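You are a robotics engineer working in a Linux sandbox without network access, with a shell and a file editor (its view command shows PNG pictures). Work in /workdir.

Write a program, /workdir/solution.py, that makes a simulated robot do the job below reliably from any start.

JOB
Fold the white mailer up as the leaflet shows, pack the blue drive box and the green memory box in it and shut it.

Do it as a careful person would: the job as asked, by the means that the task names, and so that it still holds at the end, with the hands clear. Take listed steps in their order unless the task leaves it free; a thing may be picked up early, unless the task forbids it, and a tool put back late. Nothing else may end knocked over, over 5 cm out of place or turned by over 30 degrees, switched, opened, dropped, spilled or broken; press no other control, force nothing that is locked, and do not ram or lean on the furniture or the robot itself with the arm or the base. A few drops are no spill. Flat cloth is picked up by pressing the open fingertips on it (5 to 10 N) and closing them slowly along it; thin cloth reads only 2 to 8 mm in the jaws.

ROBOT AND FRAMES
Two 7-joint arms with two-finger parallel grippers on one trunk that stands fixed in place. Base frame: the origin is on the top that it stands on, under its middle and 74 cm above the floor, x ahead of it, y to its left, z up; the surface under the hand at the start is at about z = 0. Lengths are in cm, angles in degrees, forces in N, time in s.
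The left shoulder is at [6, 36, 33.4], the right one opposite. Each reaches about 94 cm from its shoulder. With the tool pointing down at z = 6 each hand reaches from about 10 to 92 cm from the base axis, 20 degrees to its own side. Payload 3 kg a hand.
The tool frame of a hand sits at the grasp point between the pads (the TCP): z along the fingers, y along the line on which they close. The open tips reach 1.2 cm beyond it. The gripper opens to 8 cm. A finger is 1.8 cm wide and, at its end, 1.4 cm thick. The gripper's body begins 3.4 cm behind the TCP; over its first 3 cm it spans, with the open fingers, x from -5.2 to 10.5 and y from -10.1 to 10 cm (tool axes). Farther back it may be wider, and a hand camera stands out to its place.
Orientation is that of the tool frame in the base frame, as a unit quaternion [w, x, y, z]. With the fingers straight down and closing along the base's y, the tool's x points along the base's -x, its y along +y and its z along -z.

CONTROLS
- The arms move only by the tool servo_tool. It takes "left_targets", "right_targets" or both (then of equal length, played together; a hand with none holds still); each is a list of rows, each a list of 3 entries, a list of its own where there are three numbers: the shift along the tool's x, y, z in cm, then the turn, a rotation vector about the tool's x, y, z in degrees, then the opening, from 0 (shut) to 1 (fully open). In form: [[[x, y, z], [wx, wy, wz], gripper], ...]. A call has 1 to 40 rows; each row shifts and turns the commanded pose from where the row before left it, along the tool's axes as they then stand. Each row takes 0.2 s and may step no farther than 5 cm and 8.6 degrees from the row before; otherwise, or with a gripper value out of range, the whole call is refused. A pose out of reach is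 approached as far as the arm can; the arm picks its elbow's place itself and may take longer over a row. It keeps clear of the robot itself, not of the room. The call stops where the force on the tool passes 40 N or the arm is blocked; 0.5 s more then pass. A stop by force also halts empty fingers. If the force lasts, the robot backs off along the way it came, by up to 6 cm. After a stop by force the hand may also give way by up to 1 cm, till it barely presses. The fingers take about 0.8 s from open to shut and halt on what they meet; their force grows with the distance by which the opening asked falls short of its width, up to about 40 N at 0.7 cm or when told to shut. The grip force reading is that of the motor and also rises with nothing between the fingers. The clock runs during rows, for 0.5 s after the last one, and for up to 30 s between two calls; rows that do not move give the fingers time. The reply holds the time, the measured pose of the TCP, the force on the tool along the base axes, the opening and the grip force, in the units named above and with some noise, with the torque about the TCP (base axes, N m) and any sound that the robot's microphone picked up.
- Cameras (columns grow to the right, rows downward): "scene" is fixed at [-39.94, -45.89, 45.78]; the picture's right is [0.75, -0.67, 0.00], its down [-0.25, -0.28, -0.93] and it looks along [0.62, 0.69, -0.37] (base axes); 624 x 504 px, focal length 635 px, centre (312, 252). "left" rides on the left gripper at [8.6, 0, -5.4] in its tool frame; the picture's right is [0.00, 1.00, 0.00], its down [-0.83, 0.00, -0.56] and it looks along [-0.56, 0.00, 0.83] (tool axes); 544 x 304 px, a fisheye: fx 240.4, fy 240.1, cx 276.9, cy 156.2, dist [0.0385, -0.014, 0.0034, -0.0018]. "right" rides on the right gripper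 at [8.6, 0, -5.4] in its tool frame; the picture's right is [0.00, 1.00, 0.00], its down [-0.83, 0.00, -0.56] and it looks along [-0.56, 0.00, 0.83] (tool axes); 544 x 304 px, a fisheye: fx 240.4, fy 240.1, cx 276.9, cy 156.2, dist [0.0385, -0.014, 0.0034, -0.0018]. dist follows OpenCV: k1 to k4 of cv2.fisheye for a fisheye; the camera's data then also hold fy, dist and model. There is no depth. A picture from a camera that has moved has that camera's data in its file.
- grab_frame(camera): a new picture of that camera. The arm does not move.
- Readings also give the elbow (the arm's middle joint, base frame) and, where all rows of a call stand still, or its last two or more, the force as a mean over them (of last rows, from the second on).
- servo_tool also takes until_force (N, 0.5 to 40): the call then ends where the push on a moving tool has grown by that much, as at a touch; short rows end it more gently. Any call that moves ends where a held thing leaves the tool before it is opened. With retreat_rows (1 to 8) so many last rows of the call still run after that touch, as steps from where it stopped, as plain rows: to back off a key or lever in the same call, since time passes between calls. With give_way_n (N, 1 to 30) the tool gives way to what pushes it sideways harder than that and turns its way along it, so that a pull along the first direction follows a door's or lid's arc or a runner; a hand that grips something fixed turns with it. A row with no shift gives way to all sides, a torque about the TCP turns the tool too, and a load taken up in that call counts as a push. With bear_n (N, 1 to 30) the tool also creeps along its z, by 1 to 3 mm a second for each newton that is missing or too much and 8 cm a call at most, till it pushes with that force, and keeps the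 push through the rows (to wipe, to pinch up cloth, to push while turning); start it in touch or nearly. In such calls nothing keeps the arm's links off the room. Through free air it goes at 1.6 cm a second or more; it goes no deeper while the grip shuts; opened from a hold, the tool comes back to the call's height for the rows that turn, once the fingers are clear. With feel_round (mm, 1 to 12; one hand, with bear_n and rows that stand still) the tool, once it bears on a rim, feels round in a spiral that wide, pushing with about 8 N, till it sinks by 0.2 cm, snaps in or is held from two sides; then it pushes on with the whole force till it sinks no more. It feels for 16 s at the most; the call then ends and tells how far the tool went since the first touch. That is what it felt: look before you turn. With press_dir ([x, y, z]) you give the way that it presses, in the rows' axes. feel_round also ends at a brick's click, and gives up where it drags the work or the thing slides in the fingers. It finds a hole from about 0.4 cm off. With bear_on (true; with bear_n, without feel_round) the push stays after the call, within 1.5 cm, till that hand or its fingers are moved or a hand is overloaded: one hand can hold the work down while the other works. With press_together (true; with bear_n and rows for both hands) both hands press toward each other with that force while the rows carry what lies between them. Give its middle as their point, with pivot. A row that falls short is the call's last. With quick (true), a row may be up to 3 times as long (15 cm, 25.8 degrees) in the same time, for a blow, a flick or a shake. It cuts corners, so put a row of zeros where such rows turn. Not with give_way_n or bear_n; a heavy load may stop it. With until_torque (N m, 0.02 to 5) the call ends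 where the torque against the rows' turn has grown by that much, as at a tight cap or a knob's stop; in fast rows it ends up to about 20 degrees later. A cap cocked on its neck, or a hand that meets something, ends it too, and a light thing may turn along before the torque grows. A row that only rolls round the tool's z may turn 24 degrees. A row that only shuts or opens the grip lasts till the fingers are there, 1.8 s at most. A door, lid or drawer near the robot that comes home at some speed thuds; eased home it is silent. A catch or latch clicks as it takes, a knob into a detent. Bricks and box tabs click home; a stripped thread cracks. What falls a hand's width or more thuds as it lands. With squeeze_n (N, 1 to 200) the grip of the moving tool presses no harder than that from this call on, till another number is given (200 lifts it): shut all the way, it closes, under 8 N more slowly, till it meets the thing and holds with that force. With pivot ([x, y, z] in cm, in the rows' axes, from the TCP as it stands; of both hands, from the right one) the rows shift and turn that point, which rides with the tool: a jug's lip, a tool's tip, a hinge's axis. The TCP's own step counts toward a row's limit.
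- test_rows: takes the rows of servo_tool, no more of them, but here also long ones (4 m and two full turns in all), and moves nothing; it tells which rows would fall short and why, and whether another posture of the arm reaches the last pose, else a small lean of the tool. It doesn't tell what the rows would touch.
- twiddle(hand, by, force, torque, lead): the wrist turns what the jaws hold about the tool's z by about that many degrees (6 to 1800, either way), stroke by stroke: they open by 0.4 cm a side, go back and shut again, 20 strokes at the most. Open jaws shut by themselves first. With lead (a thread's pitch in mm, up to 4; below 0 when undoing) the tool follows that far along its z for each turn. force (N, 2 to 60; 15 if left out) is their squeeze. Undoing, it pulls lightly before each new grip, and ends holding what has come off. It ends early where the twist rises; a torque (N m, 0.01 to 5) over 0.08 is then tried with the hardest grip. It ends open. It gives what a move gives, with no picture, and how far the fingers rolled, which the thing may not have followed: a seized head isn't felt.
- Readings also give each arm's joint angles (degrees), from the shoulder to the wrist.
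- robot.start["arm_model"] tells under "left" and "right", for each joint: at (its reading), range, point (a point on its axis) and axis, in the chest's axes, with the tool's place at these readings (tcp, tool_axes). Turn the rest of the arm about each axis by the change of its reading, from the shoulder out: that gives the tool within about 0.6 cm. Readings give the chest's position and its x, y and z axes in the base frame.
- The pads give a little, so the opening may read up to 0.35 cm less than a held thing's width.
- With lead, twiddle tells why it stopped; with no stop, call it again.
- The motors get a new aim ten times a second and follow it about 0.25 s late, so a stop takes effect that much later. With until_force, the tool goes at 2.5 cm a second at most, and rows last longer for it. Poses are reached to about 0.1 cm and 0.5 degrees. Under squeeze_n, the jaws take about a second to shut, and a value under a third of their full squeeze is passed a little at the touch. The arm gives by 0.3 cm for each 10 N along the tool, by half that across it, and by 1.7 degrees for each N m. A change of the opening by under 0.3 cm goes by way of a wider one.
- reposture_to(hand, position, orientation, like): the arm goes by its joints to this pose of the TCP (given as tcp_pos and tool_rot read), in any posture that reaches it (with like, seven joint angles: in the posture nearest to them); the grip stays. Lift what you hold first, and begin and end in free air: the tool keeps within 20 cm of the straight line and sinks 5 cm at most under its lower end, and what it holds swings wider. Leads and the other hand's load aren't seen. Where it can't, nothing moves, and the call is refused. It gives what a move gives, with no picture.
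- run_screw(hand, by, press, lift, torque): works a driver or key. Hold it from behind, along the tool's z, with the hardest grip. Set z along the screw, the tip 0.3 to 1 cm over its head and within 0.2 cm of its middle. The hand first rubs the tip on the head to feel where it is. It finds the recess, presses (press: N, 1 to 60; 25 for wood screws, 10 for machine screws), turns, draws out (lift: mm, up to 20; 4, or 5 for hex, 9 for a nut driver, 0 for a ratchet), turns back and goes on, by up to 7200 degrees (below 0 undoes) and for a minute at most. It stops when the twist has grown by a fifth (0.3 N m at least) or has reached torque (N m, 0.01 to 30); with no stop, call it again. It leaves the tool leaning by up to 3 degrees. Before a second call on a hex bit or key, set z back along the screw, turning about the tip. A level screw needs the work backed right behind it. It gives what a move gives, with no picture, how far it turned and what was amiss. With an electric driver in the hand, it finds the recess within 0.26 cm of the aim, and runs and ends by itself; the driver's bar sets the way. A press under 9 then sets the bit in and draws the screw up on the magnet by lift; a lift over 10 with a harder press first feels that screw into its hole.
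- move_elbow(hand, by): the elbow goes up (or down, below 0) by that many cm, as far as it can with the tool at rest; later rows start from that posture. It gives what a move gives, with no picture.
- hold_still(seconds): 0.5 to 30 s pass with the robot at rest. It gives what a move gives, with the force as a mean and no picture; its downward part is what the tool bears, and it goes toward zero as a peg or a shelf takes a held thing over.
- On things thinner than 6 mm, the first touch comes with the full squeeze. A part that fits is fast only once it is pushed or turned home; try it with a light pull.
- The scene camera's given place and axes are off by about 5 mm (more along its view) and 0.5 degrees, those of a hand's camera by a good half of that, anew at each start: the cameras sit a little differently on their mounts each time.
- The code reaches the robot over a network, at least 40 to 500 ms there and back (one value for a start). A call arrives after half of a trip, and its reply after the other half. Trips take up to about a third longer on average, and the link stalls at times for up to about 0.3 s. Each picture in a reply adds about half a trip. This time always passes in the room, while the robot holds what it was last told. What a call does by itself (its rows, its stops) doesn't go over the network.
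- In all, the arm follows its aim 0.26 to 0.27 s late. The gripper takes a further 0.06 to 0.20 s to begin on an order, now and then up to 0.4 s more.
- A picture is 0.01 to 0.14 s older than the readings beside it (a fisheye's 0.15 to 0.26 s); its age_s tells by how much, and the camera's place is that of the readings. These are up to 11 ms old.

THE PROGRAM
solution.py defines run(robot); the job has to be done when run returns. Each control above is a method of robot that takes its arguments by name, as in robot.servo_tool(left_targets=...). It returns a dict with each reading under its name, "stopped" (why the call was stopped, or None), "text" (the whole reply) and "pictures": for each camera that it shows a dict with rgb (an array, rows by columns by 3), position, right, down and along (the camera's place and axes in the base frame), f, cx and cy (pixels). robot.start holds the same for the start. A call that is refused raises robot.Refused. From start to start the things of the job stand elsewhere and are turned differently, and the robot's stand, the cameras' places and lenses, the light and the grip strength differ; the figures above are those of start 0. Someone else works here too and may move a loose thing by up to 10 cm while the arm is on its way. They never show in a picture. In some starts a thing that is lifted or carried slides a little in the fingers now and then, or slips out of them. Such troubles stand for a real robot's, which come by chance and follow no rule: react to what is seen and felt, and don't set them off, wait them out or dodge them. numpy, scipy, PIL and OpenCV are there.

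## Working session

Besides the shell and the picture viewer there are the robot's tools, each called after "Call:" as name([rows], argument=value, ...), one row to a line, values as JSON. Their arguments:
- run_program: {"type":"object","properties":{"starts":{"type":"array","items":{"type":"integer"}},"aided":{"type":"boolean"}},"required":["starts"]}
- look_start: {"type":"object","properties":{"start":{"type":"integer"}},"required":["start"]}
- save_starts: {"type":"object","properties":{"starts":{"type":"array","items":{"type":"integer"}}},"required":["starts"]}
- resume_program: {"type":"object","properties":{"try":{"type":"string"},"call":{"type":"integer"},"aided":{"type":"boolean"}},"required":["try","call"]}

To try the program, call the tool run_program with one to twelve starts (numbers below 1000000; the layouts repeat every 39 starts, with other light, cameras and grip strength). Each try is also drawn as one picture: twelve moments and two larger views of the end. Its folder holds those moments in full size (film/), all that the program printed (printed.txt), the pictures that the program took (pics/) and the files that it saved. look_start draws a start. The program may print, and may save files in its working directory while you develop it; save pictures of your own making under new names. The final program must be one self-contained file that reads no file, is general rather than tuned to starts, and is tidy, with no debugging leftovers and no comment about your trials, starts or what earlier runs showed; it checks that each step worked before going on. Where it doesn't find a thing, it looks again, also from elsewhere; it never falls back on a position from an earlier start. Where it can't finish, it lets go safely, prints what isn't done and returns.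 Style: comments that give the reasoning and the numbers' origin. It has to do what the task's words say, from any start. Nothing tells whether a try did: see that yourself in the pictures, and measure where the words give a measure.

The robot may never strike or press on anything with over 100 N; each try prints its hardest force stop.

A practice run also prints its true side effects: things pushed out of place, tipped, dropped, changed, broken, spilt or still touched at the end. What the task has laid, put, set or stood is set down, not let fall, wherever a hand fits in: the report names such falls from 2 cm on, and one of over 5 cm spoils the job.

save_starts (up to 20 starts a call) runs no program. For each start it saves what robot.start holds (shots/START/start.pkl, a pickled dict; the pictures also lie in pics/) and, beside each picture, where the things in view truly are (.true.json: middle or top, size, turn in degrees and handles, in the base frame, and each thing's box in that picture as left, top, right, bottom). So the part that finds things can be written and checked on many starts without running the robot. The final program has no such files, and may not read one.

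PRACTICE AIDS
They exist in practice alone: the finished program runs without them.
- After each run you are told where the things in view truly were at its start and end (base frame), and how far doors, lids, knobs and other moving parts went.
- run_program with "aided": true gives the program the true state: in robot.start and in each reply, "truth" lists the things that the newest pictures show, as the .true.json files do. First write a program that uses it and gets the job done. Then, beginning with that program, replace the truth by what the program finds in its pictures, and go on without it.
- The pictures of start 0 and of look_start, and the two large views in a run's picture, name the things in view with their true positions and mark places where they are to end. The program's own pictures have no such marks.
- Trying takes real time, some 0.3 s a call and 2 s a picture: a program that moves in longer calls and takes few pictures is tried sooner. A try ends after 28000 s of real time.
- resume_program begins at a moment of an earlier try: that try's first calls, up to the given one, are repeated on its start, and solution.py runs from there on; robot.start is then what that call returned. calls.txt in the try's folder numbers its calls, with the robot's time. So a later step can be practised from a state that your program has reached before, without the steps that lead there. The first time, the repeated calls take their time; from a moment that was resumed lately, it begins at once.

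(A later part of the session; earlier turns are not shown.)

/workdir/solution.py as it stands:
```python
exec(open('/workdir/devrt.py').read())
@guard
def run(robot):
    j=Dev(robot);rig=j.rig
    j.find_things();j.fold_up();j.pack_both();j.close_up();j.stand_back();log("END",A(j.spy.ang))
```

```bash
cd /workdir && ./brief.sh 4 && wc -l src/*.py && cat brief.sh last.sh mk.sh build.sh
```

```text
099_start11
! 231 packing the green box: the box has been moved
END ri90 li94 rt90 F84 lt85 ro90 rw92 B91 L90 T89 lw93 lo90
099_start4
 81>> (left) at 40 N
 REFUSED it found no way there; nothing moved right [59.3, -23.1, -38.1, 130.6, -66.8, 80.2, -3.1] [67.0, -52.
 REFUSED it found no way there; nothing moved right [59.3, -23.1, -38.1, 130.6, -66.8, 80.2, -3.2] [67.0, -52.
! 252 packing the green box: the right arm found no free way
! 261 packing the green box: the box has been moved
CRASH Unfinished('packing the green box') [('run', 5), ('pack_both', 247), ('pack', 211), ('attempt', 72), ('a
099_start8
 27>> (left): the held thing left the tool
! 28 setting the blue box aside: the box is not in the jaws
 138>> (left) at 40 N
END rw94 ri93 rt86 T91 ro90 lw91 li96 lt83 lo90 L88 B91 F84
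099_start9
! 56 setting the green box aside: the box is not in the jaws
! 271 packing the blue box: the right met nothing where it should
END li93 lt87 ri89 rt90 ro90 rw94 B91 L89 F84 T90 lw91 lo90
  110 src/a_head.py
   87 src/b_arm.py
   90 src/c_card.py
  183 src/d_plan.py
  146 src/e_rig.py
  326 src/f_see.py
  286 src/g_strokes.py
  233 src/h_bench.py
  301 src/i_move.py
  260 src/j_job.py
   14 src/k_run.py
 2036 total
./last.sh ${1:-4} ${2:-110} | grep -E '^[0-9]+_start|^!|stopped|REFUSED|CRASH|END|OOR|thud' | sed 's/; the commanded.*//;s/stopped in row [0-9]* //;s/ hand//' | uniq
# ./last.sh [n runs] [width] [tail lines]   or   R=094_start1 ./last.sh
d=$(ls -d /workdir/runs/$R* | tail -${1:-1}); [ -d "/workdir/runs/$R" ] && [ -n "$R" ] && d=/workdir/runs/$R
for x in $d; do basename $x; sed 's/  */ /g;s/\[ /[/g;s/ \]/]/g;s/out of reach, approached as far as the arm can/OOR/;s/(1 is at the shoulder)//' $x/log.txt | grep -v posture | sed -E "s/: the force on the tool passed its limit//;s/ \(the readings.*//;s/ [lr][0-9]+:-?0\.[0-2][0-9]//g;s/ true \[-?0\.[0-2]? -?0\.[0-2]? -?0\.[0-7]?\]//;s/ [lr][fb]e(89|90)//g;s/left ([0-9-])/L\1/g;s/right ([0-9-])/R\1/g" | cut -c1-${2:-200} | tail -${3:-200}; done
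# ./mk.sh 'code'  (fresh start)   or   ./mk.sh RUN CALL 'code'  (resume); code goes into run(), j = job
if [ $# -eq 1 ]; then H="j=Dev(robot)"; C="$1"; else H="j=resume(robot,'$1',$2)"; C="$3"; fi
printf "exec(open('/workdir/devrt.py').read())\n@guard\ndef run(robot):\n    %s;rig=j.rig\n" "$H" > /workdir/solution.py; echo "$C" | sed 's/^/    /' >> /workdir/solution.py
cat src/*.py > solution.py; cp solution.py final.py; python3 -m pyflakes solution.py 2>/dev/null; python3 -c "import ast;ast.parse(open('solution.py').read())"; awk 'length>110' solution.py | wc -l
```

```bash
cd /workdir && R=099_start4 ./last.sh 1 200 50
```

```text
099_start4
18 found [8. -16. -90.] [23. 15. -122.] [25. -38. -69.]
18 <transfer blue L1.5 tilt15 [23. 15. -122.] [36. 21. 90.]
28 <transfer green R2.6 tilt42 [25. -38. -69.] [41. -36. -135.]
48 t109 L1.5 R2.6 L2.1 see [7.9 -1. -89.8] | true [0. 0.1 0.8] 
58 t130 L2.1 see [8.1 -0.3 -89.8] | 
73 t172 R1.3 see [7.8 -0.7 -89.1] rbe84 | 
 81>> stopped in row 30 (left hand) at 40 N
90 t216 L1.3 see [8. -0.5 -90.1] lbe85 | 
96 t232 L2.6 see [12.9 -4. -133.9] | 
103 t256 L2.1 see [13. -4.1 -133.4] B44 | 
110 t276 L2.8 see [20.8 -5.9 129.8] | 
124 t318 R2.2 see [20.8 -6. 130.] lfe83 | 
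141 t364 L1.5 see [20.8 -5.9 129.8] rfe84 | 
150 t395 L2.3 see [20.4 -6.1 129.5] F45 | 
158 t414 L2.8 see [27.2 -9.8 100.5] | 
177 t464 L2.3 see [27.2 -10. 100.4] ro22 | F42 rt6
 192>> heard: click, click
201 t531 L2.3 l22:0.52 l24:0.55 see [26.3 -9.8 95.] F84 B87 ro91 rt89 ri90 |
207 t546 L2.9 see [27.1 4.7 94.7] B84 L3 | L-1
228 t598 R2.7 see [26.8 4.9 94.4] lo29 | lt6 lo22
 236>> heard: click, click
250 t654 R2.0 r24:0.62 see [26.7 4.8 94.5] lo90 lt89 li90 |
250 <drag green [40. -35. 48.]
 REFUSED it found no way there; nothing moved right [59.3, -23.1, -38.1, 130.6, -66.8, 80.2, -3.1] [67.0, -52.0, -107.0, 165.0, -126.0, 24.0, 43.0] [-15.8, -29.9, 3.5, 141.1, -6.1, 101.9, -13.0]
 REFUSED it found no way there; nothing moved right [59.3, -23.1, -38.1, 130.6, -66.8, 80.2, -3.1] [67.0, -52.0, -107.0, 165.0, -126.0, 24.0, 43.0] [-15.8, -29.9, 3.5, 141.1, -6.1, 101.9, -13.0]
 REFUSED it found no way there; nothing moved right [59.3, -23.1, -38.1, 130.6, -66.8, 80.2, -3.1] [67.0, -52.0, -107.0, 165.0, -126.0, 24.0, 43.0] [-15.8, -29.9, 3.5, 141.1, -6.1, 101.9, -13.0]
 REFUSED it found no way there; nothing moved right [59.3, -23.1, -38.1, 130.6, -66.8, 80.2, -3.1] [67.0, -52.0, -107.0, 165.0, -126.0, 24.0, 43.0] [-15.8, -29.9, 3.5, 141.1, -6.1, 101.9, -13.0]
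 REFUSED it found no way there; nothing moved right [59.3, -23.1, -38.1, 130.6, -66.8, 80.2, -3.2] [67.0, -52.0, -107.0, 165.0, -126.0, 24.0, 43.0] [-15.9, -29.9, 3.5, 141.2, -6.1, 101.9, -13.0]
 REFUSED it found no way there; nothing moved right [59.3, -23.1, -38.1, 130.6, -66.8, 80.2, -3.2] [67.0, -52.0, -107.0, 165.0, -126.0, 24.0, 43.0] [-15.9, -29.9, 3.5, 141.2, -6.1, 101.9, -13.0]
 REFUSED it found no way there; nothing moved right [59.3, -23.1, -38.1, 130.6, -66.8, 80.2, -3.2] [67.0, -52.0, -107.0, 165.0, -126.0, 24.0, 43.0] [-15.9, -29.9, 3.5, 141.2, -6.1, 101.9, -13.0]
 REFUSED it found no way there; nothing moved right [59.3, -23.1, -38.1, 130.6, -66.8, 80.2, -3.2] [67.0, -52.0, -107.0, 165.0, -126.0, 24.0, 43.0] [-15.9, -29.9, 3.5, 141.2, -6.1, 101.9, -13.0]
! 252 packing the green box: the right arm found no free way
254 t663 R2.5 see [26.8 4.8 94.3] | lt86
257 <transfer green R1.5 tilt0 [41. -36. -135.] [27. 5. 94.]
! 261 packing the green box: the box has been moved
266 t683 R2.5 see [26.8 4.8 94.3] | lt86
CRASH Unfinished('packing the green box') [('run', 5), ('pack_both', 247), ('pack', 211), ('attempt', 72), ('attempt', 52)]
```

```bash
cd /workdir && cat src/j_job.py src/k_run.py
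```

```text
# ---------------------------------------------------------------- the job

class Task(NamedTuple):
    """One way of making a fold."""
    side: int  # of the mailer, from which the working hand comes; 0 for either
    stroke: list
    hold: list = None


def spots(xs, ys, yaws):
    return [vec(*spot) for spot in product(xs, ys, yaws)]


# Both arms have to reach the mailer, and raised card has to clear the post, the arms' feet and
# the leaflet.  That leaves these spots (x, y, yaw), among which each step picks with the model.
LID_AWAY = spots((8, 6), (0,), (-90,))
LID_ASIDE = spots((13, 11), (-7, -4), (-135,))
LID_NEAR = (spots((32, 30, 27), (-3, -10), (110, 100)) + spots((25,), (-10,), (110,))
            + spots((22, 21, 19), (-8, -6), (120, 130)))
FLAT_NEAR = LID_NEAR + spots((25, 22), (0, -4), (90, 105))
WALLS_UP = spots((21, 24, 27), (5, 8), (108, 95))
AHEAD = spots((21, 26), (0,), (65, 90, 115))
FOR_WING = {side: spots((21, 24), (-15 * side,), (90 - 30 * side, 90 - 15 * side))
            + spots((28,), (-10 * side,), (90 - 30 * side,)) for side in (1, -1)}
FOR_LID = [vec(x, y * side, 90 + yaw * side) for side in (1, -1) for x, y, yaw in (
    (24, -10, 15), (24, -5, 15), (20, -10, 30), (20, -5, 30), (20, 0, 20), (24, 0, 0))]


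class Job(Mover):
    """The steps."""

    def __init__(self, rig):
        super().__init__(rig)
        self.zone = np.zeros(GRID.shape[:2], bool)  # the cells that the mailer needs

    def attempt(self, what, step, is_done, look, tries=5):
        """Repeat a step till it is done.  After a mishap the hands let go and look again."""
        upset = False
        for tries_left in range(tries, -1, -1):
            try:
                if upset:
                    self.back_off()
                    look()
                upset = False
                if is_done():
                    return
                if tries_left:
                    step()
            except Mishap as mishap:
                print("%s: %s" % (what, mishap))
                upset = True
        raise Unfinished(what)

    def clear_zone(self, zone):
        for colour in sorted(self.boxes, key=lambda colour: self.boxes[colour].frame[0, 3]):
            self.attempt("setting the %s box aside" % colour,
                         lambda: self.set_aside(colour, zone | self.zone),
                         lambda: not np.any(zone & footprint(self.boxes[colour].points(), 0)),
                         lambda: self.search_box(colour), tries=8)

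    def carry_out_clear(self, plan, frames):
        """Carry out a plan that takes the mailer through these frames, with no box in its way."""
        points = [self.mailer.at(frame).points() for frame in frames]
        for way in (plan.stroke or []) + (plan.hold or []):
            balls = hand_balls((plan.frame @ way.pose)[None], way.opening)[0]
            points.append(balls[balls[:, 2] - balls[:, 3] < 2, :3])
        self.clear_zone(footprint(np.concatenate(points), 2))
        self.carry_out(plan)

    def plan_fold(self, frame, tasks, folds):
        """The best plan for the tasks with the mailer in this frame; `folds` are the angles that
        its creases go through."""
        states = [self.mailer.at(frame).folded(angles) for angles in ({}, *folds)]
        round_mailer = min(map(self.room_for, states)) + 0.5
        plans = []
        for task, hand in product(tasks, HANDS):
            pressed = [way.pose[:3, 3] for way in task.stroke + (task.hold or []) if way.force]
            room = min(round_mailer, self.table_round(frame, [(0, 0, 0)] + pressed))
            if room > 0.2 and SIDE[hand] * task.side * frame[1, 0] >= 0:
                plan = self.plan(frame, hand, task.stroke, task.hold, states)
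                plans.append(plan._replace(rating=min(plan.rating, room)))
        return best_of(plans)

    def make_room(self, rate, choice_of_spots):
        """Bring the mailer to where the arms have room; rate(frame) tells how much they have."""
        def distance(spot):
            return norm(way_to(self.mailer.frame, spot) / (1, 1, 4))

        def move():
            plan, frames = self.plan_move(spot)
            self.carry_out_clear(plan, frames)
            self.look(self.mailer.at(frames[-1]))

        def is_there():
            return distance(spot) < 0.6 or rate(self.mailer.frame) > min(rating - 0.6, 1.5)

        if rate(self.mailer.frame) < 1.5:
            rating, spot = best_of((rate(on_table(*spot)), spot)
                                   for spot in sorted(choice_of_spots, key=distance))[:2]
            if rating < 0:
                raise Mishap("there is no room for it anywhere")
            self.attempt("moving the mailer", move, is_there, self.look, tries=10)

    def make_fold(self, tasks, folds, choice_of_spots):
        self.make_room(lambda frame: self.plan_fold(frame, tasks, folds).rating, choice_of_spots)
        self.carry_out_clear(self.plan_fold(self.mailer.frame, tasks, folds), [self.mailer.frame])

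    def fold(self, what, tasks, folds, choice_of_spots, is_done):
        """Repeat a fold till is_done(angles) holds for the angles that are seen.  tasks(angles)
        gives ways to make it, and the last of `folds` is what should stay of it."""
        unsure = {name: (0, 96) for name in folds[-1]}

        def step():
            self.make_fold(tasks(self.mailer.angles), folds, choice_of_spots)
            self.look(self.mailer.folded(folds[-1]), unsure)

        self.attempt(what, step, lambda: is_done(self.mailer.angles), lambda: self.look(unsure=unsure))

    def ear(self, wall, side, pitches, choice_of_spots):
        name, end = (wall + " ear", side), 1 if wall == "back" else -1

        def tasks(angles):
            point = vec(-6 * side, 7.7 * end, CARD)
            return [Task(side, fold_ear(side, end, angles[name], pitch),
                         bear_down(point, attitude(-side, 0, 6, pitch))) for pitch in pitches]

        self.fold("folding a %s ear" % wall, tasks, [{name: 82}], choice_of_spots,
                  lambda angles: angles[name] > 70)

    def wall(self, name, side, pitches, choice_of_spots):
        def tasks(angles):
            return [Task(0, fold_wall(side, 1 if name == "back" else -1, angles[name], *pitches))]

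        self.fold("folding the %s wall" % name, tasks, [{name: a} for a in (6, 20, 93, 45)],
                  choice_of_spots, lambda angles: angles[name] > 36)

    def side(self, side):
        outer, top, inner = strip = [(name, side) for name in ("outer", "top", "inner")]
        walls = {"back": 83.8, "front": 83.8}  # they spring out till their ears jam in the side
        choice_of_spots = LID_NEAR if side == 1 else WALLS_UP
        clicks = self.rig.clicks

        def lifts(angles):
            hold = bear_down(vec(-16.5, 0, CARD), attitude(-1, 0, 8, 3))
            return [Task(side, lift_side(side), hold if side == 1 else hold_front(1, angles["front"]))]

        def rolls(angles):
            hold = hold_walls(-1, angles["back"], angles["front"])
            return [Task(side, roll_side(side, angles[outer], angles[top]),
                         hold if side == 1 else hold_front(1, angles["front"]))]

        self.fold("lifting a side", lifts, [{outer: 64}, {outer: 27}], choice_of_spots,
                  lambda angles: angles[outer] > 11)
        self.fold("rolling a side over", rolls, [walls, dict.fromkeys(strip, 90) | walls], choice_of_spots,
                  lambda angles: angles[outer] > 75 and self.rig.clicks >= clicks + 2)
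        self.mailer = self.mailer.folded(dict.fromkeys(strip, 90) | walls)

    def fold_up(self):
        lid_away = self.mailer.frame[0, 1] > 0
        way = [LID_AWAY[0], LID_ASIDE[0]] if lid_away else [LID_NEAR[0]]
        frames = frames_along(self.mailer.frame, way + [(22, -8, 120), (26, -10, 105), WALLS_UP[0]])
        self.zone = footprint(np.concatenate([self.mailer.at(frame).points() for frame in frames]), 2)
        # A box near a shoulder takes a tilted hand, for which there is room while the card is flat.
        self.clear_zone(self.zone | footprint(FIXED_BALLS[len(POST_BALLS):], 20))
        for side in (1, -1):
            self.ear("back", side, *(((-18, -10), LID_AWAY) if lid_away else ((14,), FLAT_NEAR)))
        # The hand that bends the back wall sweeps over the right front ear, so that ear waits.
        if lid_away:  # only with its lid raised is the blank short enough to be turned round
            self.wall("back", -1, (-45, 12), LID_ASIDE)
            self.ear("front", -1, (-3, -12), LID_NEAR)
        else:  # while the lid can slide under the post, the front ear is sure to be over the table
            self.ear("front", -1, (-3, -12), FLAT_NEAR)
            self.wall("back", 1, (-25, 35), LID_NEAR)
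        self.ear("front", 1, (-3, -12), LID_NEAR)
        self.wall("front", 1, (45, -12), LID_NEAR)
        for side in (1, -1):
            self.side(side)

    def pack(self, colour):
        def plans(frame):
            mailer = self.mailer.at(frame)
            for taking in self.pick_plans(self.boxes[colour].frame, self.bystanders(colour, mailer), (0,)):
                for stroke in pack(colour):
                    putting = self.plan(frame, taking.hand, stroke, None, [mailer])
                    if putting.rating > 1 and self.room_for(mailer) > 1:
                        yield from islice(self.transfer_plans(colour, taking, putting, mailer), 14)

        def step():
            plan = best_of(plans(self.mailer.frame), 1.5)
            if self.is_on_edge(colour):
                self.draw_out(colour)
            elif plan.rating > 1:
                self.transfer(colour, plan)
                look()
            elif any(best_of(plans(on_table(*spot)), 1.5).rating > 1.5 for spot in AHEAD):
                self.make_room(lambda frame: best_of(plans(frame)).rating, AHEAD)
            else:
                self.set_aside(colour, footprint(self.mailer.points(), 6) | footprint(self.boxes[colour].points(), 2))

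        def look():
            box = self.boxes.pop(colour)
            try:
                if any(lies_inside(view, self.mailer, colour) for view in self.look()):
                    box = None
            finally:
                if box:
                    self.boxes[colour] = box
            if box:
                self.search_box(colour)

        self.attempt("packing the %s box" % colour, step, lambda: colour not in self.boxes, look, tries=10)

    def wing(self, side):
        def tasks(angles):
            hold = take_front(-3.4 * side, attitude(-side, 0, 3), angles["front"])
            return [Task(side, fold_wing(side, lean), hold) for lean in (17, 12)]

        name = "wing", side
        self.fold("folding a wing", tasks, [{name: 90}], FOR_WING[side], lambda angles: angles[name] > 80)

    def tuck(self):
        def tasks(angles):
            lid = self.mailer.at(np.eye(4)).poses["lid"]
            return [Task(side, fold_tuck(side, lean, lid), hold_side(-side))
                    for lean in (3, 12) for side in (1, -1)]

        self.fold("folding the tuck flap", tasks, [{"tuck": 25}], FOR_LID,
                  lambda angles: angles["tuck"] > 15)

    def shut(self):
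        def tasks(angles):
            tuck = self.mailer.at(np.eye(4)).poses["tuck"]
            is_open = angles["lid"] < 20 and angles["tuck"] < 50
            return [Task(side, square_tuck(side, lean, tuck) * int(is_open) + shut_lid(side, lean),
                         hold_side(-side)) for lean in (3, 12) for side in (1, -1)]

        self.fold("shutting the lid", tasks, [{"lid": 50}, {"lid": 96, "tuck": 84}], FOR_LID,
                  lambda angles: angles["lid"] > 88 and angles["tuck"] > 60)

    def find_things(self):
        for hand in HANDS:
            self.rig.nudge(hand, (0, 0, 10), 4)
        self.attempt("finding the things", self.get_acquainted, lambda: self.free is not None, lambda: None)

    def pack_both(self):
        for colour in ("green", "blue"):
            self.pack(colour)

    def close_up(self):
        for side in (-1, 1):
            self.wing(side)
        self.tuck()
        self.shut()

    def stand_back(self):
        self.back_off()
        for hand in HANDS:
            self.retire(hand)


def run(robot):
    job = Job(Rig(robot))
    steps = [("find the things", job.find_things), ("fold the mailer", job.fold_up),
             ("pack the two boxes", job.pack_both), ("shut the mailer", job.close_up)]
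    try:
        while steps:
            steps[0][1]()
            print("Done:", steps.pop(0)[0])
    except Exception as failure:  # whatever it is, the hands still let go and draw back
        print("Gave up on %s.  Not done: %s." % (failure, ", ".join(name for name, _ in steps)))
    try:
        job.stand_back()
    except Mishap as mishap:
        print("The hands could not draw fully back:", mishap)
```

```bash
cd /workdir && cat src/i_move.py
```

```text
# ---------------------------------------------------------------- moving the work

MIDDLE, MEAN_RADIUS = vec(0, 5.5, 0), 13  # of the blank's area, which decide how it slides


def spot_of(frame):
    return vec(frame[0, 3], frame[1, 3], atan2(frame[1, 0], frame[0, 0]))


def way_to(frame, spot):
    """From a frame on the table to a spot (x, y, yaw), turning the short way."""
    way = spot - spot_of(frame)
    return vec(way[0], way[1], wrap(way[2]))


def frames_along(frame, spots):
    frames = [frame]
    for spot in spots:
        start, way = spot_of(frames[-1]), way_to(frames[-1], spot)
        count = int(max(norm(way[:2]) / 4, abs(way[2]) / 12)) + 1
        frames += [on_table(*start + way * k / count) for k in range(1, count + 1)]
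    return frames


def slide(point, move):
    """How the flat blank moves when this point of it is taken along by a fingertip."""
    motion = np.eye(4)
    for _ in range(10):
        lever = motion[:3, :3] @ (point - MIDDLE)
        angle = np.degrees(np.cross(lever, move / 10)[2] / (MEAN_RADIUS ** 2 + lever @ lever))
        motion = shift(*move / 10) @ motion @ shift(*point) @ rz(angle) @ shift(*-point)
    return motion


def flights(hand, start, end):
    """Ways for a load from one pose to another, on arcs round the shoulder.  (reposture_to often
    refuses a loaded hand, and would swing the load high and wide.)"""
    def polar(pose, point=(0, 0, 0)):
        x, y, z = apply(pose, point) - foot
        return np.hypot(x, y), atan2(y, x), z

    foot, wrist = SHOULDER * MIRROR[hand] * (1, 1, 0), (0, 0, -HAND_LENGTH)
    rotation = step_between(start, end)[1]
    long_way = -np.copysign(360, start[2, :3] @ rotation)
    for rise, bulge, spin in product((2, 8, 18), (0, -5, 5, -10), (0, long_way)):
        ways = []
        for t, (radius, bearing, z) in zip(np.linspace(0, 1, 11), np.linspace(polar(start), polar(end), 11)):
            pose = rz(spin * t) @ start @ turn(rotation * t)
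            radius += bulge * sin(180 * t)
            pose[:3, 3] = foot + (radius * cos(bearing), radius * sin(bearing), z + rise * sin(180 * t))
            # Close to the shoulder the hand leans, so that its wrist stays 31 cm out.
            lean = np.clip(3 * (31 - polar(pose, wrist)[0]), 0, 45 * abs(sin(180 * t)))
            pose[:3, :3] = (rz(bearing) @ ry(lean) @ rz(-bearing) @ pose)[:3, :3]
            ways.append(Way(pose, 0, 2))
        yield ways


class Transfer(NamedTuple):
    """A plan for taking a box, carrying it and putting it down."""
    rating: float
    taking: Plan
    flight: list
    putting: Plan


class Mover(Bench):
    """Brings the mailer and the boxes to other places."""

    def table_round(self, frame, points):
        """How much bare table there is round these points."""
        return distance_from(~self.free)[footprint(apply(frame, points), 0)].min() - 0.7

    def is_on_table(self, frame, points):
        return self.table_round(frame, points) > 0.5

    def room_for(self, mailer):
        """Free space round the mailer.  Flat card slides under the robot's feet."""
        points = mailer.points()
        raised = np.insert(points[points[:, 2] > 0.8], 3, 0, 1)
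        return min(self.fixed.query(points, distance_upper_bound=5)[0].min(),
                   gap(raised, FIXED_BALLS) if len(raised) else 5)

    def slides(self, spot):
        """Ways to bring the flat blank nearer to the spot: its motion, and strokes that make it."""
        frame = self.mailer.frame
        for x, y in [(0, y) for y in (-8, -3, 1, 3.5, 5.5, 8, 11, 15, 20, 24)] + [
                (x, y) for x in (-6, 6) for y in (3, 5.5, 8)] + [(-15, 2), (15, 2)]:
            point = vec(x, y, CARD)
            move = apply(inverse(frame) @ on_table(*spot), point) - point
            if self.is_on_table(frame, [point, point + 1.2 * move]):
                yield slide(point, move), [drag(point, rz(yaw) @ attitude(1, 0, lean, 15), move)
                                           for lean in (2, 14, -14, 32, -32) for yaw in range(0, 360, 90)]
        angle = np.clip(way_to(frame, spot)[2], -30, 30)
        s = np.copysign(1, angle)
        for point, push in (((18, -4.9 * s), (0, s)), ((-18, 4.9 * s), (0, -s)),
                            ((7.15 * s, 23.8), (-s, 0)), ((12.55 * s, 17.5), (-s, 0))):
            # Pushed on a far edge, it turns about a point on the other side of its middle.
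            point, push = vec(*point, 0), vec(*push, 0)
            lever = np.cross(push, np.cross(point - MIDDLE, push))
            pivot = shift(*MIDDLE - lever * MEAN_RADIUS ** 2 / (lever @ lever))
            motions = [pivot @ rz(a) @ inverse(pivot) for a in np.linspace(0, angle, 5)]
            path = [point - 2.2 * push] + [apply(motion, point - 1.1 * push) for motion in motions]
            heading = atan2(push[1], push[0]) + angle / 2
            if abs(angle) > 4 and self.is_on_table(frame, path):
                yield motions[-1], [shove(path, rz(heading) @ attitude(1, swivel, 6, 3))
                                    for swivel in (0, 180)]

    def slide_plans(self, spot):
        def rest_of_way(option):
            way = way_to(frame @ option[0], spot)
            return norm(way[:2]) + 3 * abs(way[2])  # a shift is more easily made than a turn

        frame = self.mailer.frame
        least_room = min(self.room_for(self.mailer), self.room_for(self.mailer.at(on_table(*spot))), 1) - 0.3
        for motion, strokes in sorted(self.slides(spot), key=rest_of_way):
            if (rest_of_way([motion]) < rest_of_way([np.eye(4)]) - 0.4
                    and self.room_for(self.mailer.at(frame @ motion)) > least_room):
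                plan = best_of(self.plan(frame, hand, stroke) for stroke in strokes for hand in HANDS)
                yield plan.rating, plan, frames_along(frame, [spot_of(frame @ motion)])

    def carry_plans(self, spot):
        frame, angles = self.mailer.frame, self.mailer.angles
        frames, detour = frames_along(frame, [spot]), vec(0, 0, 0)
        for k in range(1, len(frames) - 1):  # bend the way round whatever stands near it
            detour = max((detour + (x, y, 0) for x, y in product(range(-2, 3), repeat=2)),
                         key=lambda d: min(self.room_for(self.mailer.at(shift(*d) @ frames[k])), 2.5)
                         - norm(d) / 20)
            frames[k] = shift(*detour) @ frames[k]
        if angles["inner", 1] > 45:
            grips = [take_front(-2.5 * np.copysign(1, side * lean), attitude(side, 0, lean), angles["front"])
                     for lean in (0, 15, -15) for side in (1, -1)]
            grips += [take_side(side, 8) for side in (1, -1)
                      if angles["inner", side] > 45 > angles["wing", side]]
        else:
            grips = [take_ear(side, end, angles[wall], pitch, swivel)
                     for pitch, swivel, (wall, end), side in product(
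                         (20, 0, -20), (-90, 90), (("front", -1), ("back", 1)), (1, -1))
                     if angles[wall + " ear", side] > 70
                     and (pitch >= 0 or wall == "front" or angles["back"] < 10)]
        for share in (1, 0.7, 0.4):
            part = frames[:max(round(share * len(frames)), 2)]
            plan = best_of(self.plan(frame, hand, carry(grip, inverse(frame) @ part[1:]))
                           for grip in grips for hand in HANDS)
            yield plan.rating, plan, part

    def plan_move(self, spot):
        """One stroke that brings the mailer nearer to the spot, and the frames it goes through."""
        has_handle = any(self.mailer.angles["back ear", side] > 70 for side in (1, -1))
        best = best_of((self.carry_plans if has_handle else self.slide_plans)(spot), enough=1)
        if best[0] < -0.5:
            raise Mishap("no hand has room to move the mailer")
        return best[1:]

    # ------------------------------------------------------------ the two boxes

    def search_box(self, colour):
        x, y, _ = self.boxes[colour].frame[:3, 3]
        if not (self.spot_box(colour, [self.view_over(x, y)], 16)
                or self.spot_box(colour, self.survey(), 100)):
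            raise Unfinished("finding the %s box" % colour)

    def is_on_edge(self, colour):
        return self.boxes[colour].panels is ON_EDGE[colour]

    def bystanders(self, colour, mailer):
        """What a hand that handles this box has to keep clear of; flat card is no hindrance."""
        bodies = [mailer] + [box for name, box in self.boxes.items() if name != colour]
        points = np.concatenate([POST_BALLS[:1, :3]] + [body.points() for body in bodies])
        return Room(self.fixed, points[points[:, 2] > 0.7], np.zeros(0))

    def plan_beside(self, room, frame, hand, stroke):
        """A plan for a stroke on which the hand touches nothing of this room."""
        free = room.round_hand(poses_of(frame, stroke), max(way.opening for way in stroke)) + 1
        plan = self.plan(frame, hand, stroke) if free > 1 else Plan(-np.inf)
        return plan._replace(rating=min(plan.rating, free))

    def pick_plans(self, frame, room, tilts, least=1):
        """A box close under a shoulder is out of that arm's reach unless the hand is tilted."""
        hands = sorted(HANDS, key=lambda hand: -SIDE[hand] * frame[1, 3])
        for hand, tilt, half_turn in product(hands, tilts, (0, 180)):
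            along = 2.5 * sin(tilt) * cos(half_turn)
            plan = self.plan_beside(room, frame, hand, pick(along, rz(half_turn) @ ry(180 + tilt)))
            if plan.rating > least:
                yield plan

    def transfer_plans(self, colour, taking, putting, mailer):
        """Ways to join two plans.  A box may slip, so it had better stay over the bare table."""
        def strays(flight):
            return sum(not self.is_on_table(way.pose, [(0, 0, 0)]) for way in flight)

        hand, room = taking.hand, self.bystanders(colour, mailer)
        before, after = poses_of(taking.frame, taking.stroke), poses_of(putting.frame, putting.stroke)
        load = apply(inverse(taking.stroke[3].pose), list(product((-4, -1.3, 1.3, 4), (-1.2, 1.2), [0.8])))
        for flight in sorted(flights(hand, before[-1], after[0]), key=strays):
            poses = poses_of(np.eye(4), flight[1:-1])
            free = room.round_hand(poses, BOX_SIZE[colour][1], np.insert(load, 3, 1.3, 1)) + 0.8
            if free > 1:
                tracks, ratings = self.tracks(hand, before + poses + after, [mailer])
                for track, rating in zip(tracks[:1], ratings):
                    rating = min(rating, free, 0.8 + 2 / (1 + strays(flight)))
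                    yield Transfer(rating, taking._replace(starts={hand: track[0]}), flight, putting)

    def holds(self, hand, colour):
        return abs(self.rig.width(hand) + 0.2 - BOX_SIZE[colour][1]) < 0.6

    def transfer(self, colour, plan):
        _, taking, flight, putting = plan
        hand, planned = taking.hand, taking.frame
        self.rig.play(hand, [self.rig.aim[hand]._replace(opening=8)])
        self.take_places(taking)
        if not self.spot_box(colour, [self.snap(hand)], 6):
            raise Mishap("the box is no longer where it was")
        x, y, yaw = spot_of(inverse(planned) @ self.boxes[colour].frame)
        if np.hypot(x, y) > 2 or abs(wrap(yaw, 180)) > 10 or self.is_on_edge(colour):
            raise Mishap("the box has been moved")
        origin = planned @ on_table(x, y, wrap(yaw, 180))
        self.rig.perform(hand, origin, taking.stroke)
        try:
            for leg in (flight[1:4], flight[4:7], flight[7:], []):
                if not self.holds(hand, colour):
                    raise Mishap("the box is not in the jaws")
                self.rig.play(hand, leg)
                self.boxes[colour] = self.boxes[colour].at(shift(*self.rig.pose(hand)[:2, 3], 0))
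            self.rig.perform(hand, putting.frame, putting.stroke)
            self.boxes[colour] = self.boxes[colour].at(putting.frame)
        except Mishap:
            if self.holds(hand, colour):  # it is put back rather than let fall
                flown = np.argmin([norm((way.pose - self.rig.pose(hand))[:2, 3]) for way in flight])
                self.rig.play(hand, flight[flown::-1])
                self.rig.perform(hand, origin, put(taking.stroke[3].pose, BOX_SIZE[colour][1], 3.5))
                self.boxes[colour] = self.boxes[colour].at(origin)
            raise

    def taken_cells(self, colour):
        taken = ~self.free | footprint(POST_BALLS[:1], 6) | footprint(FIXED_BALLS[len(POST_BALLS):], 10)
        for name, box in self.boxes.items():
            taken |= footprint(box.points(), 5) & (name != colour)
        return taken

    def draw_out(self, colour):
        """Drag a box into the open from where no hand can grip it.  One on its edge falls flat."""
        box = self.boxes[colour]
        top = apply(box.frame, (0, 0, 2 * box.panels["box"].half))
        taken = self.taken_cells(colour) | footprint(self.mailer.points(), 0)

        def hindrance(move):
            """It should end 32 cm from the shoulders, and a hand's breadth from other things."""
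            swept = np.concatenate([box.points() + move * t for t in (0.4, 0.7, 1)])
            reach = min(norm((top + move - SHOULDER * MIRROR[hand])[:2]) for hand in HANDS)
            return (np.sum(taken & footprint(swept, 0)) + max(32 - reach, 0) + norm(move) / 10
                    + max(13 - self.fixed.query(top + move)[0], 0)
                    + 10 * self.is_on_edge(colour) * abs(unit(move) @ box.frame[:3, 0]))

        def plan_drag(move):
            strokes = (drag(top, rz(yaw) @ attitude(1, 0, lean, 4), move)
                       for lean in (30, -30, 48, -48, 12) for yaw in range(0, 360, 30))
            plan = best_of(self.plan_beside(room, np.eye(4), hand, stroke)
                           for stroke in strokes for hand in HANDS)
            return plan.rating, plan, move

        room = self.bystanders(colour, self.mailer)
        moves = [length * vec(cos(a), sin(a), 0) for length in (6, 10, 14) for a in range(-105, 106, 15)]
        _, plan, move = best_of(map(plan_drag, sorted(moves, key=hindrance)[:12]), 1)[:3]
        self.carry_out(plan or Plan(-np.inf))
        self.boxes[colour] = box.at(shift(*move) @ box.frame)
        self.search_box(colour)

    def waiting_places(self, colour, hand, zone):
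        """Frames on free table within this hand's reach and outside the zone, the best first."""
        box, taken = self.boxes[colour], self.taken_cells(colour)
        reach = norm((GRID - SHOULDER * MIRROR[hand])[..., :2])
        # A plain posture reaches no nearer than 30 cm, and the way to the mailer should be short.
        score = np.minimum(distance_from(zone), 6) + np.minimum(distance_from(taken), 7) / 3
        score -= norm(GRID - (33, 20 * SIDE[hand], 0)) / 20 + np.clip((31.5 - reach) / 2, 0, 3)
        score[(distance_from(taken) < 4) | (reach < 22) | (reach > 75) | (GRID[..., 0] < 5)] = 0
        while score.max() > 0.5:
            x, y, _ = best = GRID.reshape(-1, 3)[score.argmax()]
            score[norm(GRID - best) < 5] = 0
            for frame in (on_table(x, y, yaw) for yaw in range(0, 360, 45)):
                if not np.any(footprint(box.at(frame).points(), 1) & (zone | taken)):
                    yield frame

    def set_aside(self, colour, zone):
        """Put a box where it is out of the way and easily taken, or at least drag it nearer."""
        def plans(taking):
            stroke = put(taking.stroke[3].pose, BOX_SIZE[colour][1], 3.5)
            for frame in islice(self.waiting_places(colour, taking.hand, zone), 24):
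                putting = self.plan_beside(room, frame, taking.hand, stroke)
                if putting.rating > 1.5 and any(self.pick_plans(frame, room, (0,), 2)):
                    yield from islice(self.transfer_plans(colour, taking, putting, self.mailer), 6)

        room = self.bystanders(colour, self.mailer)
        takings = self.pick_plans(self.boxes[colour].frame, room, (0, 15, -15, 30, -30, 42, -42))
        plan = best_of((plan for taking in takings for plan in plans(taking)), 1.3)
        if plan.rating < 0.5 or self.is_on_edge(colour):
            return self.draw_out(colour)
        self.transfer(colour, plan)
        if not self.spot_box(colour, [self.snap(plan.taking.hand)], 6):
            raise Mishap("the box is not where it was put")
```

```bash
cd /workdir && cat src/h_bench.py src/e_rig.py
```

```text
# ---------------------------------------------------------------- working at the table

def camera_over(x, y, z, yaw):
    """The tool's pose with its camera here, looking straight down."""
    return shift(x, y, z) @ rz(yaw + 90) @ rx(180) @ inverse(CAMERA_MOUNT)


def poses_of(frame, stroke):
    return [frame @ way.pose for way in stroke]


class Plan(NamedTuple):
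    rating: float  # the least room that the arms have on their way
    frame: np.ndarray = None
    hand: str = None
    stroke: list = None
    hold: list = None
    starts: dict = None  # for each hand, one or more postures to begin in


def best_of(plans, enough=2):
    """The first plan that has room enough, or else the best."""
    best = Plan(-np.inf)
    for plan in plans:
        best = max(best, plan, key=lambda p: p[0])
        if best[0] > enough:
            break
    return best


class Bench:
    """What is known of the table and the things on it, and moves that keep clear of them."""

    def __init__(self, rig):
        self.rig, self.cameras = rig, {hand: Camera() for hand in HANDS}
        self.mailer, self.boxes = None, {}
        self.table = self.free = None            # cells of GRID
        self.fixed = cKDTree(GRID.reshape(-1, 3) + (0, 0, 20))  # till it has looked, it stays high
        self.shunned = {hand: [] for hand in HANDS}  # postures to which no way was found
        self.rest, self.surveys = {}, 0
        for hand in HANDS:
            choices = postures(hand, camera_over(27, 44 * SIDE[hand], 46, 0))
            self.rest[hand] = choices[np.abs(choices[:, [2, 4]]).sum(1).argmin()]

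    # ------------------------------------------------------------ planning

    def room(self, other_arm, bodies=None):
        bodies = bodies or [body for body in (self.mailer, *self.boxes.values()) if body]
        points = np.concatenate([np.zeros((1, 3))] + [body.points() for body in bodies])
        return Room(self.fixed, points, other_arm)

    def tracks(self, hand, poses, bodies=None):
        """Rated ways along the poses while the other arm rests."""
        resting = whole_arm(OTHER[hand], self.rest[OTHER[hand]], 8)
        return rated_tracks(hand, self.room(resting, bodies), poses, self.shunned[hand])

    def plan(self, frame, hand, stroke, hold=None, bodies=None):
        """The best postures for a stroke, during which the other hand may keep up a hold."""
        works, ratings = self.tracks(hand, poses_of(frame, stroke), bodies)
        best = Plan(-np.inf, frame, hand, stroke, hold)
        if len(works) and not hold:
            good = ratings >= min(ratings[0] - 0.3, 1.6)
            return best._replace(rating=ratings[0], starts={hand: works[good, 0]})
        if len(works):
            holder = OTHER[hand]
            holds, hold_ratings = self.tracks(holder, poses_of(frame, hold), bodies)
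            for track, rating in zip(works, ratings):
                if rating <= best.rating or not len(holds):
                    break
                swept = whole_arm(hand, track[::2]).reshape(-1, 4)
                apart = np.minimum(gap(whole_arm(holder, holds[:, -1]), swept),
                                   gap(whole_arm(holder, holds[:, 0]), whole_arm(hand, track[0])))
                both = np.minimum(np.minimum(apart, rating), hold_ratings)
                if both.max() > best.rating:
                    starts = {hand: track[0], holder: holds[both.argmax(), 0]}
                    best = best._replace(rating=both.max(), starts=starts)
        return best

    # ------------------------------------------------------------ moving

    def is_resting(self, hand):
        return np.abs(self.rig.joints(hand) - self.rest[hand]).max() < 10

    def route(self, hand, joints):
        """A way to the nearest of these postures, or else to the first."""
        room, now = self.room(self.rig.balls(OTHER[hand])), self.rig.joints(hand)
        joints = np.atleast_2d(joints)
        routes = [Route(hand, room, now, joints[k], self.rig.width(hand))
                  for k in dict.fromkeys((norm(joints - now).argmin(), 0))
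                  if gap(whole_arm(hand, joints[k]), room.other_arm)[0] > -0.5]
        ways = (route.search(*effort) for effort in ((2.5, 100), (1.5, 250), (0.6, 400)) for route in routes)
        return next(filter(None, ways), None)

    def try_travel(self, hand, joints):
        """The robot refuses a leg now and then; another route is then drawn."""
        for _ in range(4):
            corners = self.route(hand, joints)
            if not corners or all(self.rig.reposture(hand, corner) for corner in corners):
                return bool(corners)
        return False

    def travel(self, hand, joints):
        other = OTHER[hand]
        if not (self.try_travel(hand, joints)
                or self.try_travel(other, self.rest[other]) and self.try_travel(hand, joints)):
            self.shunned[hand].append(np.atleast_2d(joints)[0])
            raise Mishap("the %s arm found no free way" % hand)

    def retire(self, hand):
        if not self.is_resting(hand):
            self.travel(hand, self.rest[hand])

    def take_places(self, plan):
        if plan.rating < -0.5:
            raise Mishap("the arms have no room for the stroke")
        if not plan.hold:
            self.retire(OTHER[plan.hand])
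        for hand in sorted(plan.starts, key=self.is_resting):
            self.travel(hand, plan.starts[hand])

    def carry_out(self, plan):
        holder, frame = OTHER[plan.hand], plan.frame
        self.take_places(plan)
        if plan.hold:
            self.rig.perform(holder, frame, plan.hold)
        self.rig.perform(plan.hand, frame, plan.stroke)
        if plan.hold:
            self.let_go(holder, plan.hold)
            self.rig.perform(holder, frame, plan.hold[:1])
            self.retire(holder)

    def let_go(self, hand, hold):
        """End a hold gently: a grip opens before it rises, and a press rises before it opens."""
        if hold[-1].opening == 0:
            self.rig.play(hand, [self.rig.aim[hand]._replace(opening=hold[0].opening)] * 3)
        self.rig.nudge(hand, (0, 0, 0.8), 0.3)

    def back_off(self):
        """Let go of whatever is held, and rise clear of it."""
        for hand in HANDS:
            if self.rig.pose(hand)[2, 3] < 22:
                opening = min(self.rig.width(hand) + 1.5, 8)
                self.rig.play(hand, [Way(self.rig.pose(hand), opening)] * 2)
                self.rig.nudge(hand, -5 * self.rig.pose(hand)[:3, 2] + (0, 0, 2))

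    # ------------------------------------------------------------ looking

    def snap(self, hand):
        balls = np.concatenate([self.rig.balls(hand), self.rig.balls(OTHER[hand]), FIXED_BALLS])
        view = View(self.rig.picture(hand), self.cameras[hand], balls * (1, 1, 1, 1.15))
        if self.free is not None:  # an outline tells nothing unless the table is behind it
            view.clear &= sample(np.float32(self.free), (view.ground - GRID[0, 0])[..., 1::-1]) > 0.9
            view.classify()
        return view

    def view(self, hand, poses):
        """Take a picture from whichever of these poses is the easiest to get to."""
        choices = []
        for pose in poses:
            tracks, ratings = self.tracks(hand, [pose])
            way = np.abs(tracks[:, 0] - self.rig.joints(hand)).max(1)
            choices += zip(ratings - way / 200, tracks[:, 0])
        self.retire(OTHER[hand])
        self.travel(hand, max(choices, key=lambda choice: choice[0])[1])
        return self.snap(hand)

    def view_over(self, x, y, z=37):
        hand = min(HANDS, key=lambda h: 36 * self.is_resting(h) - SIDE[h] * y)
        return self.view(hand, [camera_over(max(x, 17), y, z, yaw) for yaw in range(-90, 91, 45)])

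    def survey(self):
        """Look over the whole table with both hands, each time from other places."""
        views = []
        dx, dy, dz = ((0, 0, 0), (6, 8, 4), (10, -6, 8))[self.surveys % 3]
        self.surveys += 1
        for hand in HANDS:
            self.retire(hand)
        for hand in HANDS:
            self.retire(OTHER[hand])
            views.append(self.snap(hand))
            for x, y, yaw in ((16, 16, 0), (20, 0, -90)):
                pose = camera_over(x + dx, (y + dy) * SIDE[hand], 36 + dz, yaw * SIDE[hand])
                views.append(self.view(hand, [pose]))
        return views

    def get_acquainted(self):
        views = self.survey()
        for camera in self.cameras.values():
            learn_table(camera, views)
        for view in views:
            view.classify()
        mailer, seen = calibrate(find_blank(views), views, self.cameras.values())
        self.table, bare = find_table(views)
        within_reach = self.table & (np.abs(GRID[..., 0] - 20) < 27)
        boxes = {colour: find_box(colour, views, mailer, [], within_reach) for colour in BOXES}
        if seen < 0.7 or None in boxes.values():
            raise Mishap("the mailer and the two boxes were not all seen")
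        self.mailer, self.boxes = mailer, boxes
        known = footprint(np.concatenate([body.points() for body in (mailer, *boxes.values())]), 2)
        others = self.table & plan_view(views, lambda view: view.thing)[1] & ~bare & ~known
        others &= ~footprint(FIXED_BALLS, 11)
        others = cv2.morphologyEx(others.astype(np.uint8), cv2.MORPH_OPEN, disc(2)) > 0
        self.free = self.table & ~others
        self.fixed = cKDTree(obstacle_points(others))

    def spot_box(self, colour, views, radius):
        near = norm(GRID - self.boxes[colour].frame[:3, 3]) < radius
        others = [box for name, box in self.boxes.items() if name != colour]
        box = find_box(colour, views, self.mailer, others, self.free & near)
        self.boxes[colour] = box or self.boxes[colour]
        return box is not None

    def look(self, believed=None, unsure=None):
        """See where the mailer is and how it is folded, starting from what is believed."""
        self.mailer = believed or self.mailer
        x, y, _ = apply(self.mailer.frame, (0, 1, 0))
        views, guess = [], self.mailer
        for dx, dy in ((0, 0), (6, 10), (6, -10)):
            views.append(self.view_over(x + dx, y + dy))
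            if dx:  # the first look has failed, so somebody may have moved it
                guess = max((self.mailer.moved(*step) for step in product(
                    range(-12, 13, 4), range(-12, 13, 4), range(-40, 41, 20))),
                    key=lambda body: agreement(views, body))
            mailer, seen = fit_mailer(guess, views, unsure or {})
            if seen > 0.7:
                self.mailer = mailer
                for colour in self.boxes:
                    self.spot_box(colour, views, 13)
                return views
            unsure = {name: (0, 100) for name in BLANK if name != "bottom"} if dx else unsure
        raise Mishap("the mailer does not look as it should")


# ---------------------------------------------------------------- driving the robot

class Mishap(Exception):
    """A move was stopped, or did not feel as it should; the step is tried again."""


class Way(NamedTuple):
    """A waypoint.  A stroke is a list of them that begins in free air."""
    pose: np.ndarray
    opening: float
    stride: float = 2.5  # cm a row on the way there, which sets the speed
    force: float = 0     # push by which the waypoint is felt for, along the way there
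    squeeze: float = 200
    grips: bool = False  # whether the jaws have to hold something by now
    spare: bool = False  # left out once two tabs have clicked home


class Rig:
    """The robot's controls in terms of base-frame poses."""

    def __init__(self, robot):
        self.robot, self.reading = robot, robot.start
        self.aim = {hand: Way(self.pose(hand), min(self.width(hand), 8)) for hand in HANDS}
        self.clicks, self.most_squeeze = 0, 200

    def pose(self, hand):
        pose = shift(*self.reading[hand + "_tcp_pos"])
        pose[:3, :3] = Rotation.from_quat(np.roll(self.reading[hand + "_tool_rot"], -1)).as_matrix()
        return pose

    def joints(self, hand):
        return vec(*self.reading[hand + "_joint angles"])

    def force(self, hand):
        return vec(*self.reading[hand + "_contact_force"])

    def width(self, hand):
        return max(self.reading[hand + "_grip_width"], 0)

    def balls(self, hand):
        return whole_arm(hand, self.joints(hand), self.width(hand))[0]

    def call(self, control, **arguments):
        try:
            self.reading = getattr(self.robot, control)(**arguments)
        except self.robot.Refused as refusal:
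            raise Mishap(str(refusal)) from None
        self.clicks += self.reading["text"].count("click")
        if max(self.reading[hand + "_grip_force"] for hand in HANDS) > 37:
            self.most_squeeze = 30  # on card, so strong a grip would set off the 40 N stop

    def take_aim(self, *hands):
        for hand in hands:
            self.aim[hand] = self.aim[hand]._replace(pose=self.pose(hand))

    def steps(self, hand, ways):
        """The ways cut up into rows, each of which may turn by 8.6 degrees at most."""
        steps = [self.aim[hand]]
        for way in ways:
            poses = line(steps[-1].pose, way.pose, way.stride + 1e-6, min(8, 2 + 4 * way.stride))
            steps += [way._replace(pose=pose) for pose in poses]
        return steps[1:]

    def play(self, hand, ways):
        steps, jerks = self.steps(hand, ways), 0
        while steps:
            part = list(takewhile(lambda way: way.squeeze == steps[0].squeeze, steps[:40]))
            rows = [[*np.array(step_between(a.pose, b.pose)).tolist(), float(b.opening) / 8]
                    for a, b in zip([self.aim[hand]] + part, part)]
            self.call("servo_tool", squeeze_n=min(part[0].squeeze, self.most_squeeze),
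                      **{hand + "_targets": rows})
            text, other_aim = self.reading["text"], self.aim[OTHER[hand]]
            stop = re.search(r"stopped in row (\d+)", text)
            part = part[:max(int(stop[1]), 1)] if stop else part
            self.aim[hand], steps = part[-1], steps[len(part):]
            if self.reading["stopped"]:
                self.take_aim(*HANDS)  # a stop makes both hands aim at where they are
                # Card that slips jerks the hand just to its limit, while a collision passes it,
                # and card that gives way in the jaws counts as having left them.  After those the
                # move goes on; a real loss shows in the opening, which the carrier checks.
                jerks += 1 if "limit at 40 N" in text else 0 if "left the tool" in text else 3
                if jerks > 2:
                    raise Mishap(self.reading["stopped"])
                self.play(OTHER[hand], [other_aim._replace(stride=0.2)])
            elif "out of reach" in text:
                self.take_aim(hand)
                if norm(step_between(self.pose(hand), part[-1].pose)[0]) > 1.5:
                    raise Mishap("a pose was out of reach")
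            steps = self.steps(hand, steps)

    def nudge(self, hand, move, stride=1):
        aim = self.aim[hand]
        self.play(hand, [aim._replace(pose=shift(*move) @ aim.pose, stride=stride)])

    def feel(self, hand, direction, force):
        """Go on or back till the hand pushes with this force, and tell by how much."""
        start, gone, pushes = self.aim[hand].pose, 0, []
        for _ in range(8):
            pushes.append(-self.force(hand) @ direction)
            missing = force - pushes[-1]
            if -5 < missing < 1.5 + 0.1 * force or gone > 0.8:
                break
            # The arm gives by 0.3 cm for 10 N, but it sticks and slips; so once it has pushed
            # too hard, it goes by half steps.
            step = missing / (33 if max(pushes) < force else 66)
            self.nudge(hand, direction * min(step, 0.4), 0.1)
            gone = (self.aim[hand].pose - start)[:3, 3] @ direction
        if max(pushes) < 0.4 * force:
            raise Mishap("the %s hand met nothing where it should" % hand)
        return direction * gone

    def perform(self, hand, frame, stroke):
        """Play a stroke that is given in this frame.  What is felt shifts the rest of it."""
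        ways, felt, clicks = [], vec(0, 0, 0), self.clicks
        for before, way in zip(stroke[:1] + stroke, stroke):
            if way.spare and self.clicks >= clicks + 2:
                continue
            felt *= not way.spare
            ways.append(way._replace(pose=shift(*felt) @ frame @ way.pose))
            if way.force or way.grips:
                self.play(hand, ways)
                ways = []
            if way.force:
                felt += self.feel(hand, unit((frame @ (way.pose - before.pose))[:3, 3]), way.force)
            if way.grips and self.width(hand) < 0.1:
                raise Mishap("the %s hand closed on nothing" % hand)
        self.play(hand, ways)

    def reposture(self, hand, joints):
        """Move the joints straight to this posture, unless that is refused."""
        pose = chain(hand, joints)[0][0]
        turned = np.roll(Rotation.from_matrix(pose[:3, :3]).as_quat(), 1)
        try:
            self.call("reposture_to", hand=hand, position=pose[:3, 3].tolist(),
                      orientation=turned.tolist(), like=joints.tolist())
        except Mishap:
            return False
        self.take_aim(hand)
        if self.reading["stopped"]:
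            raise Mishap(self.reading["stopped"])
        return True

    def picture(self, camera):
        return self.robot.grab_frame(camera=camera)["pictures"][camera]
```

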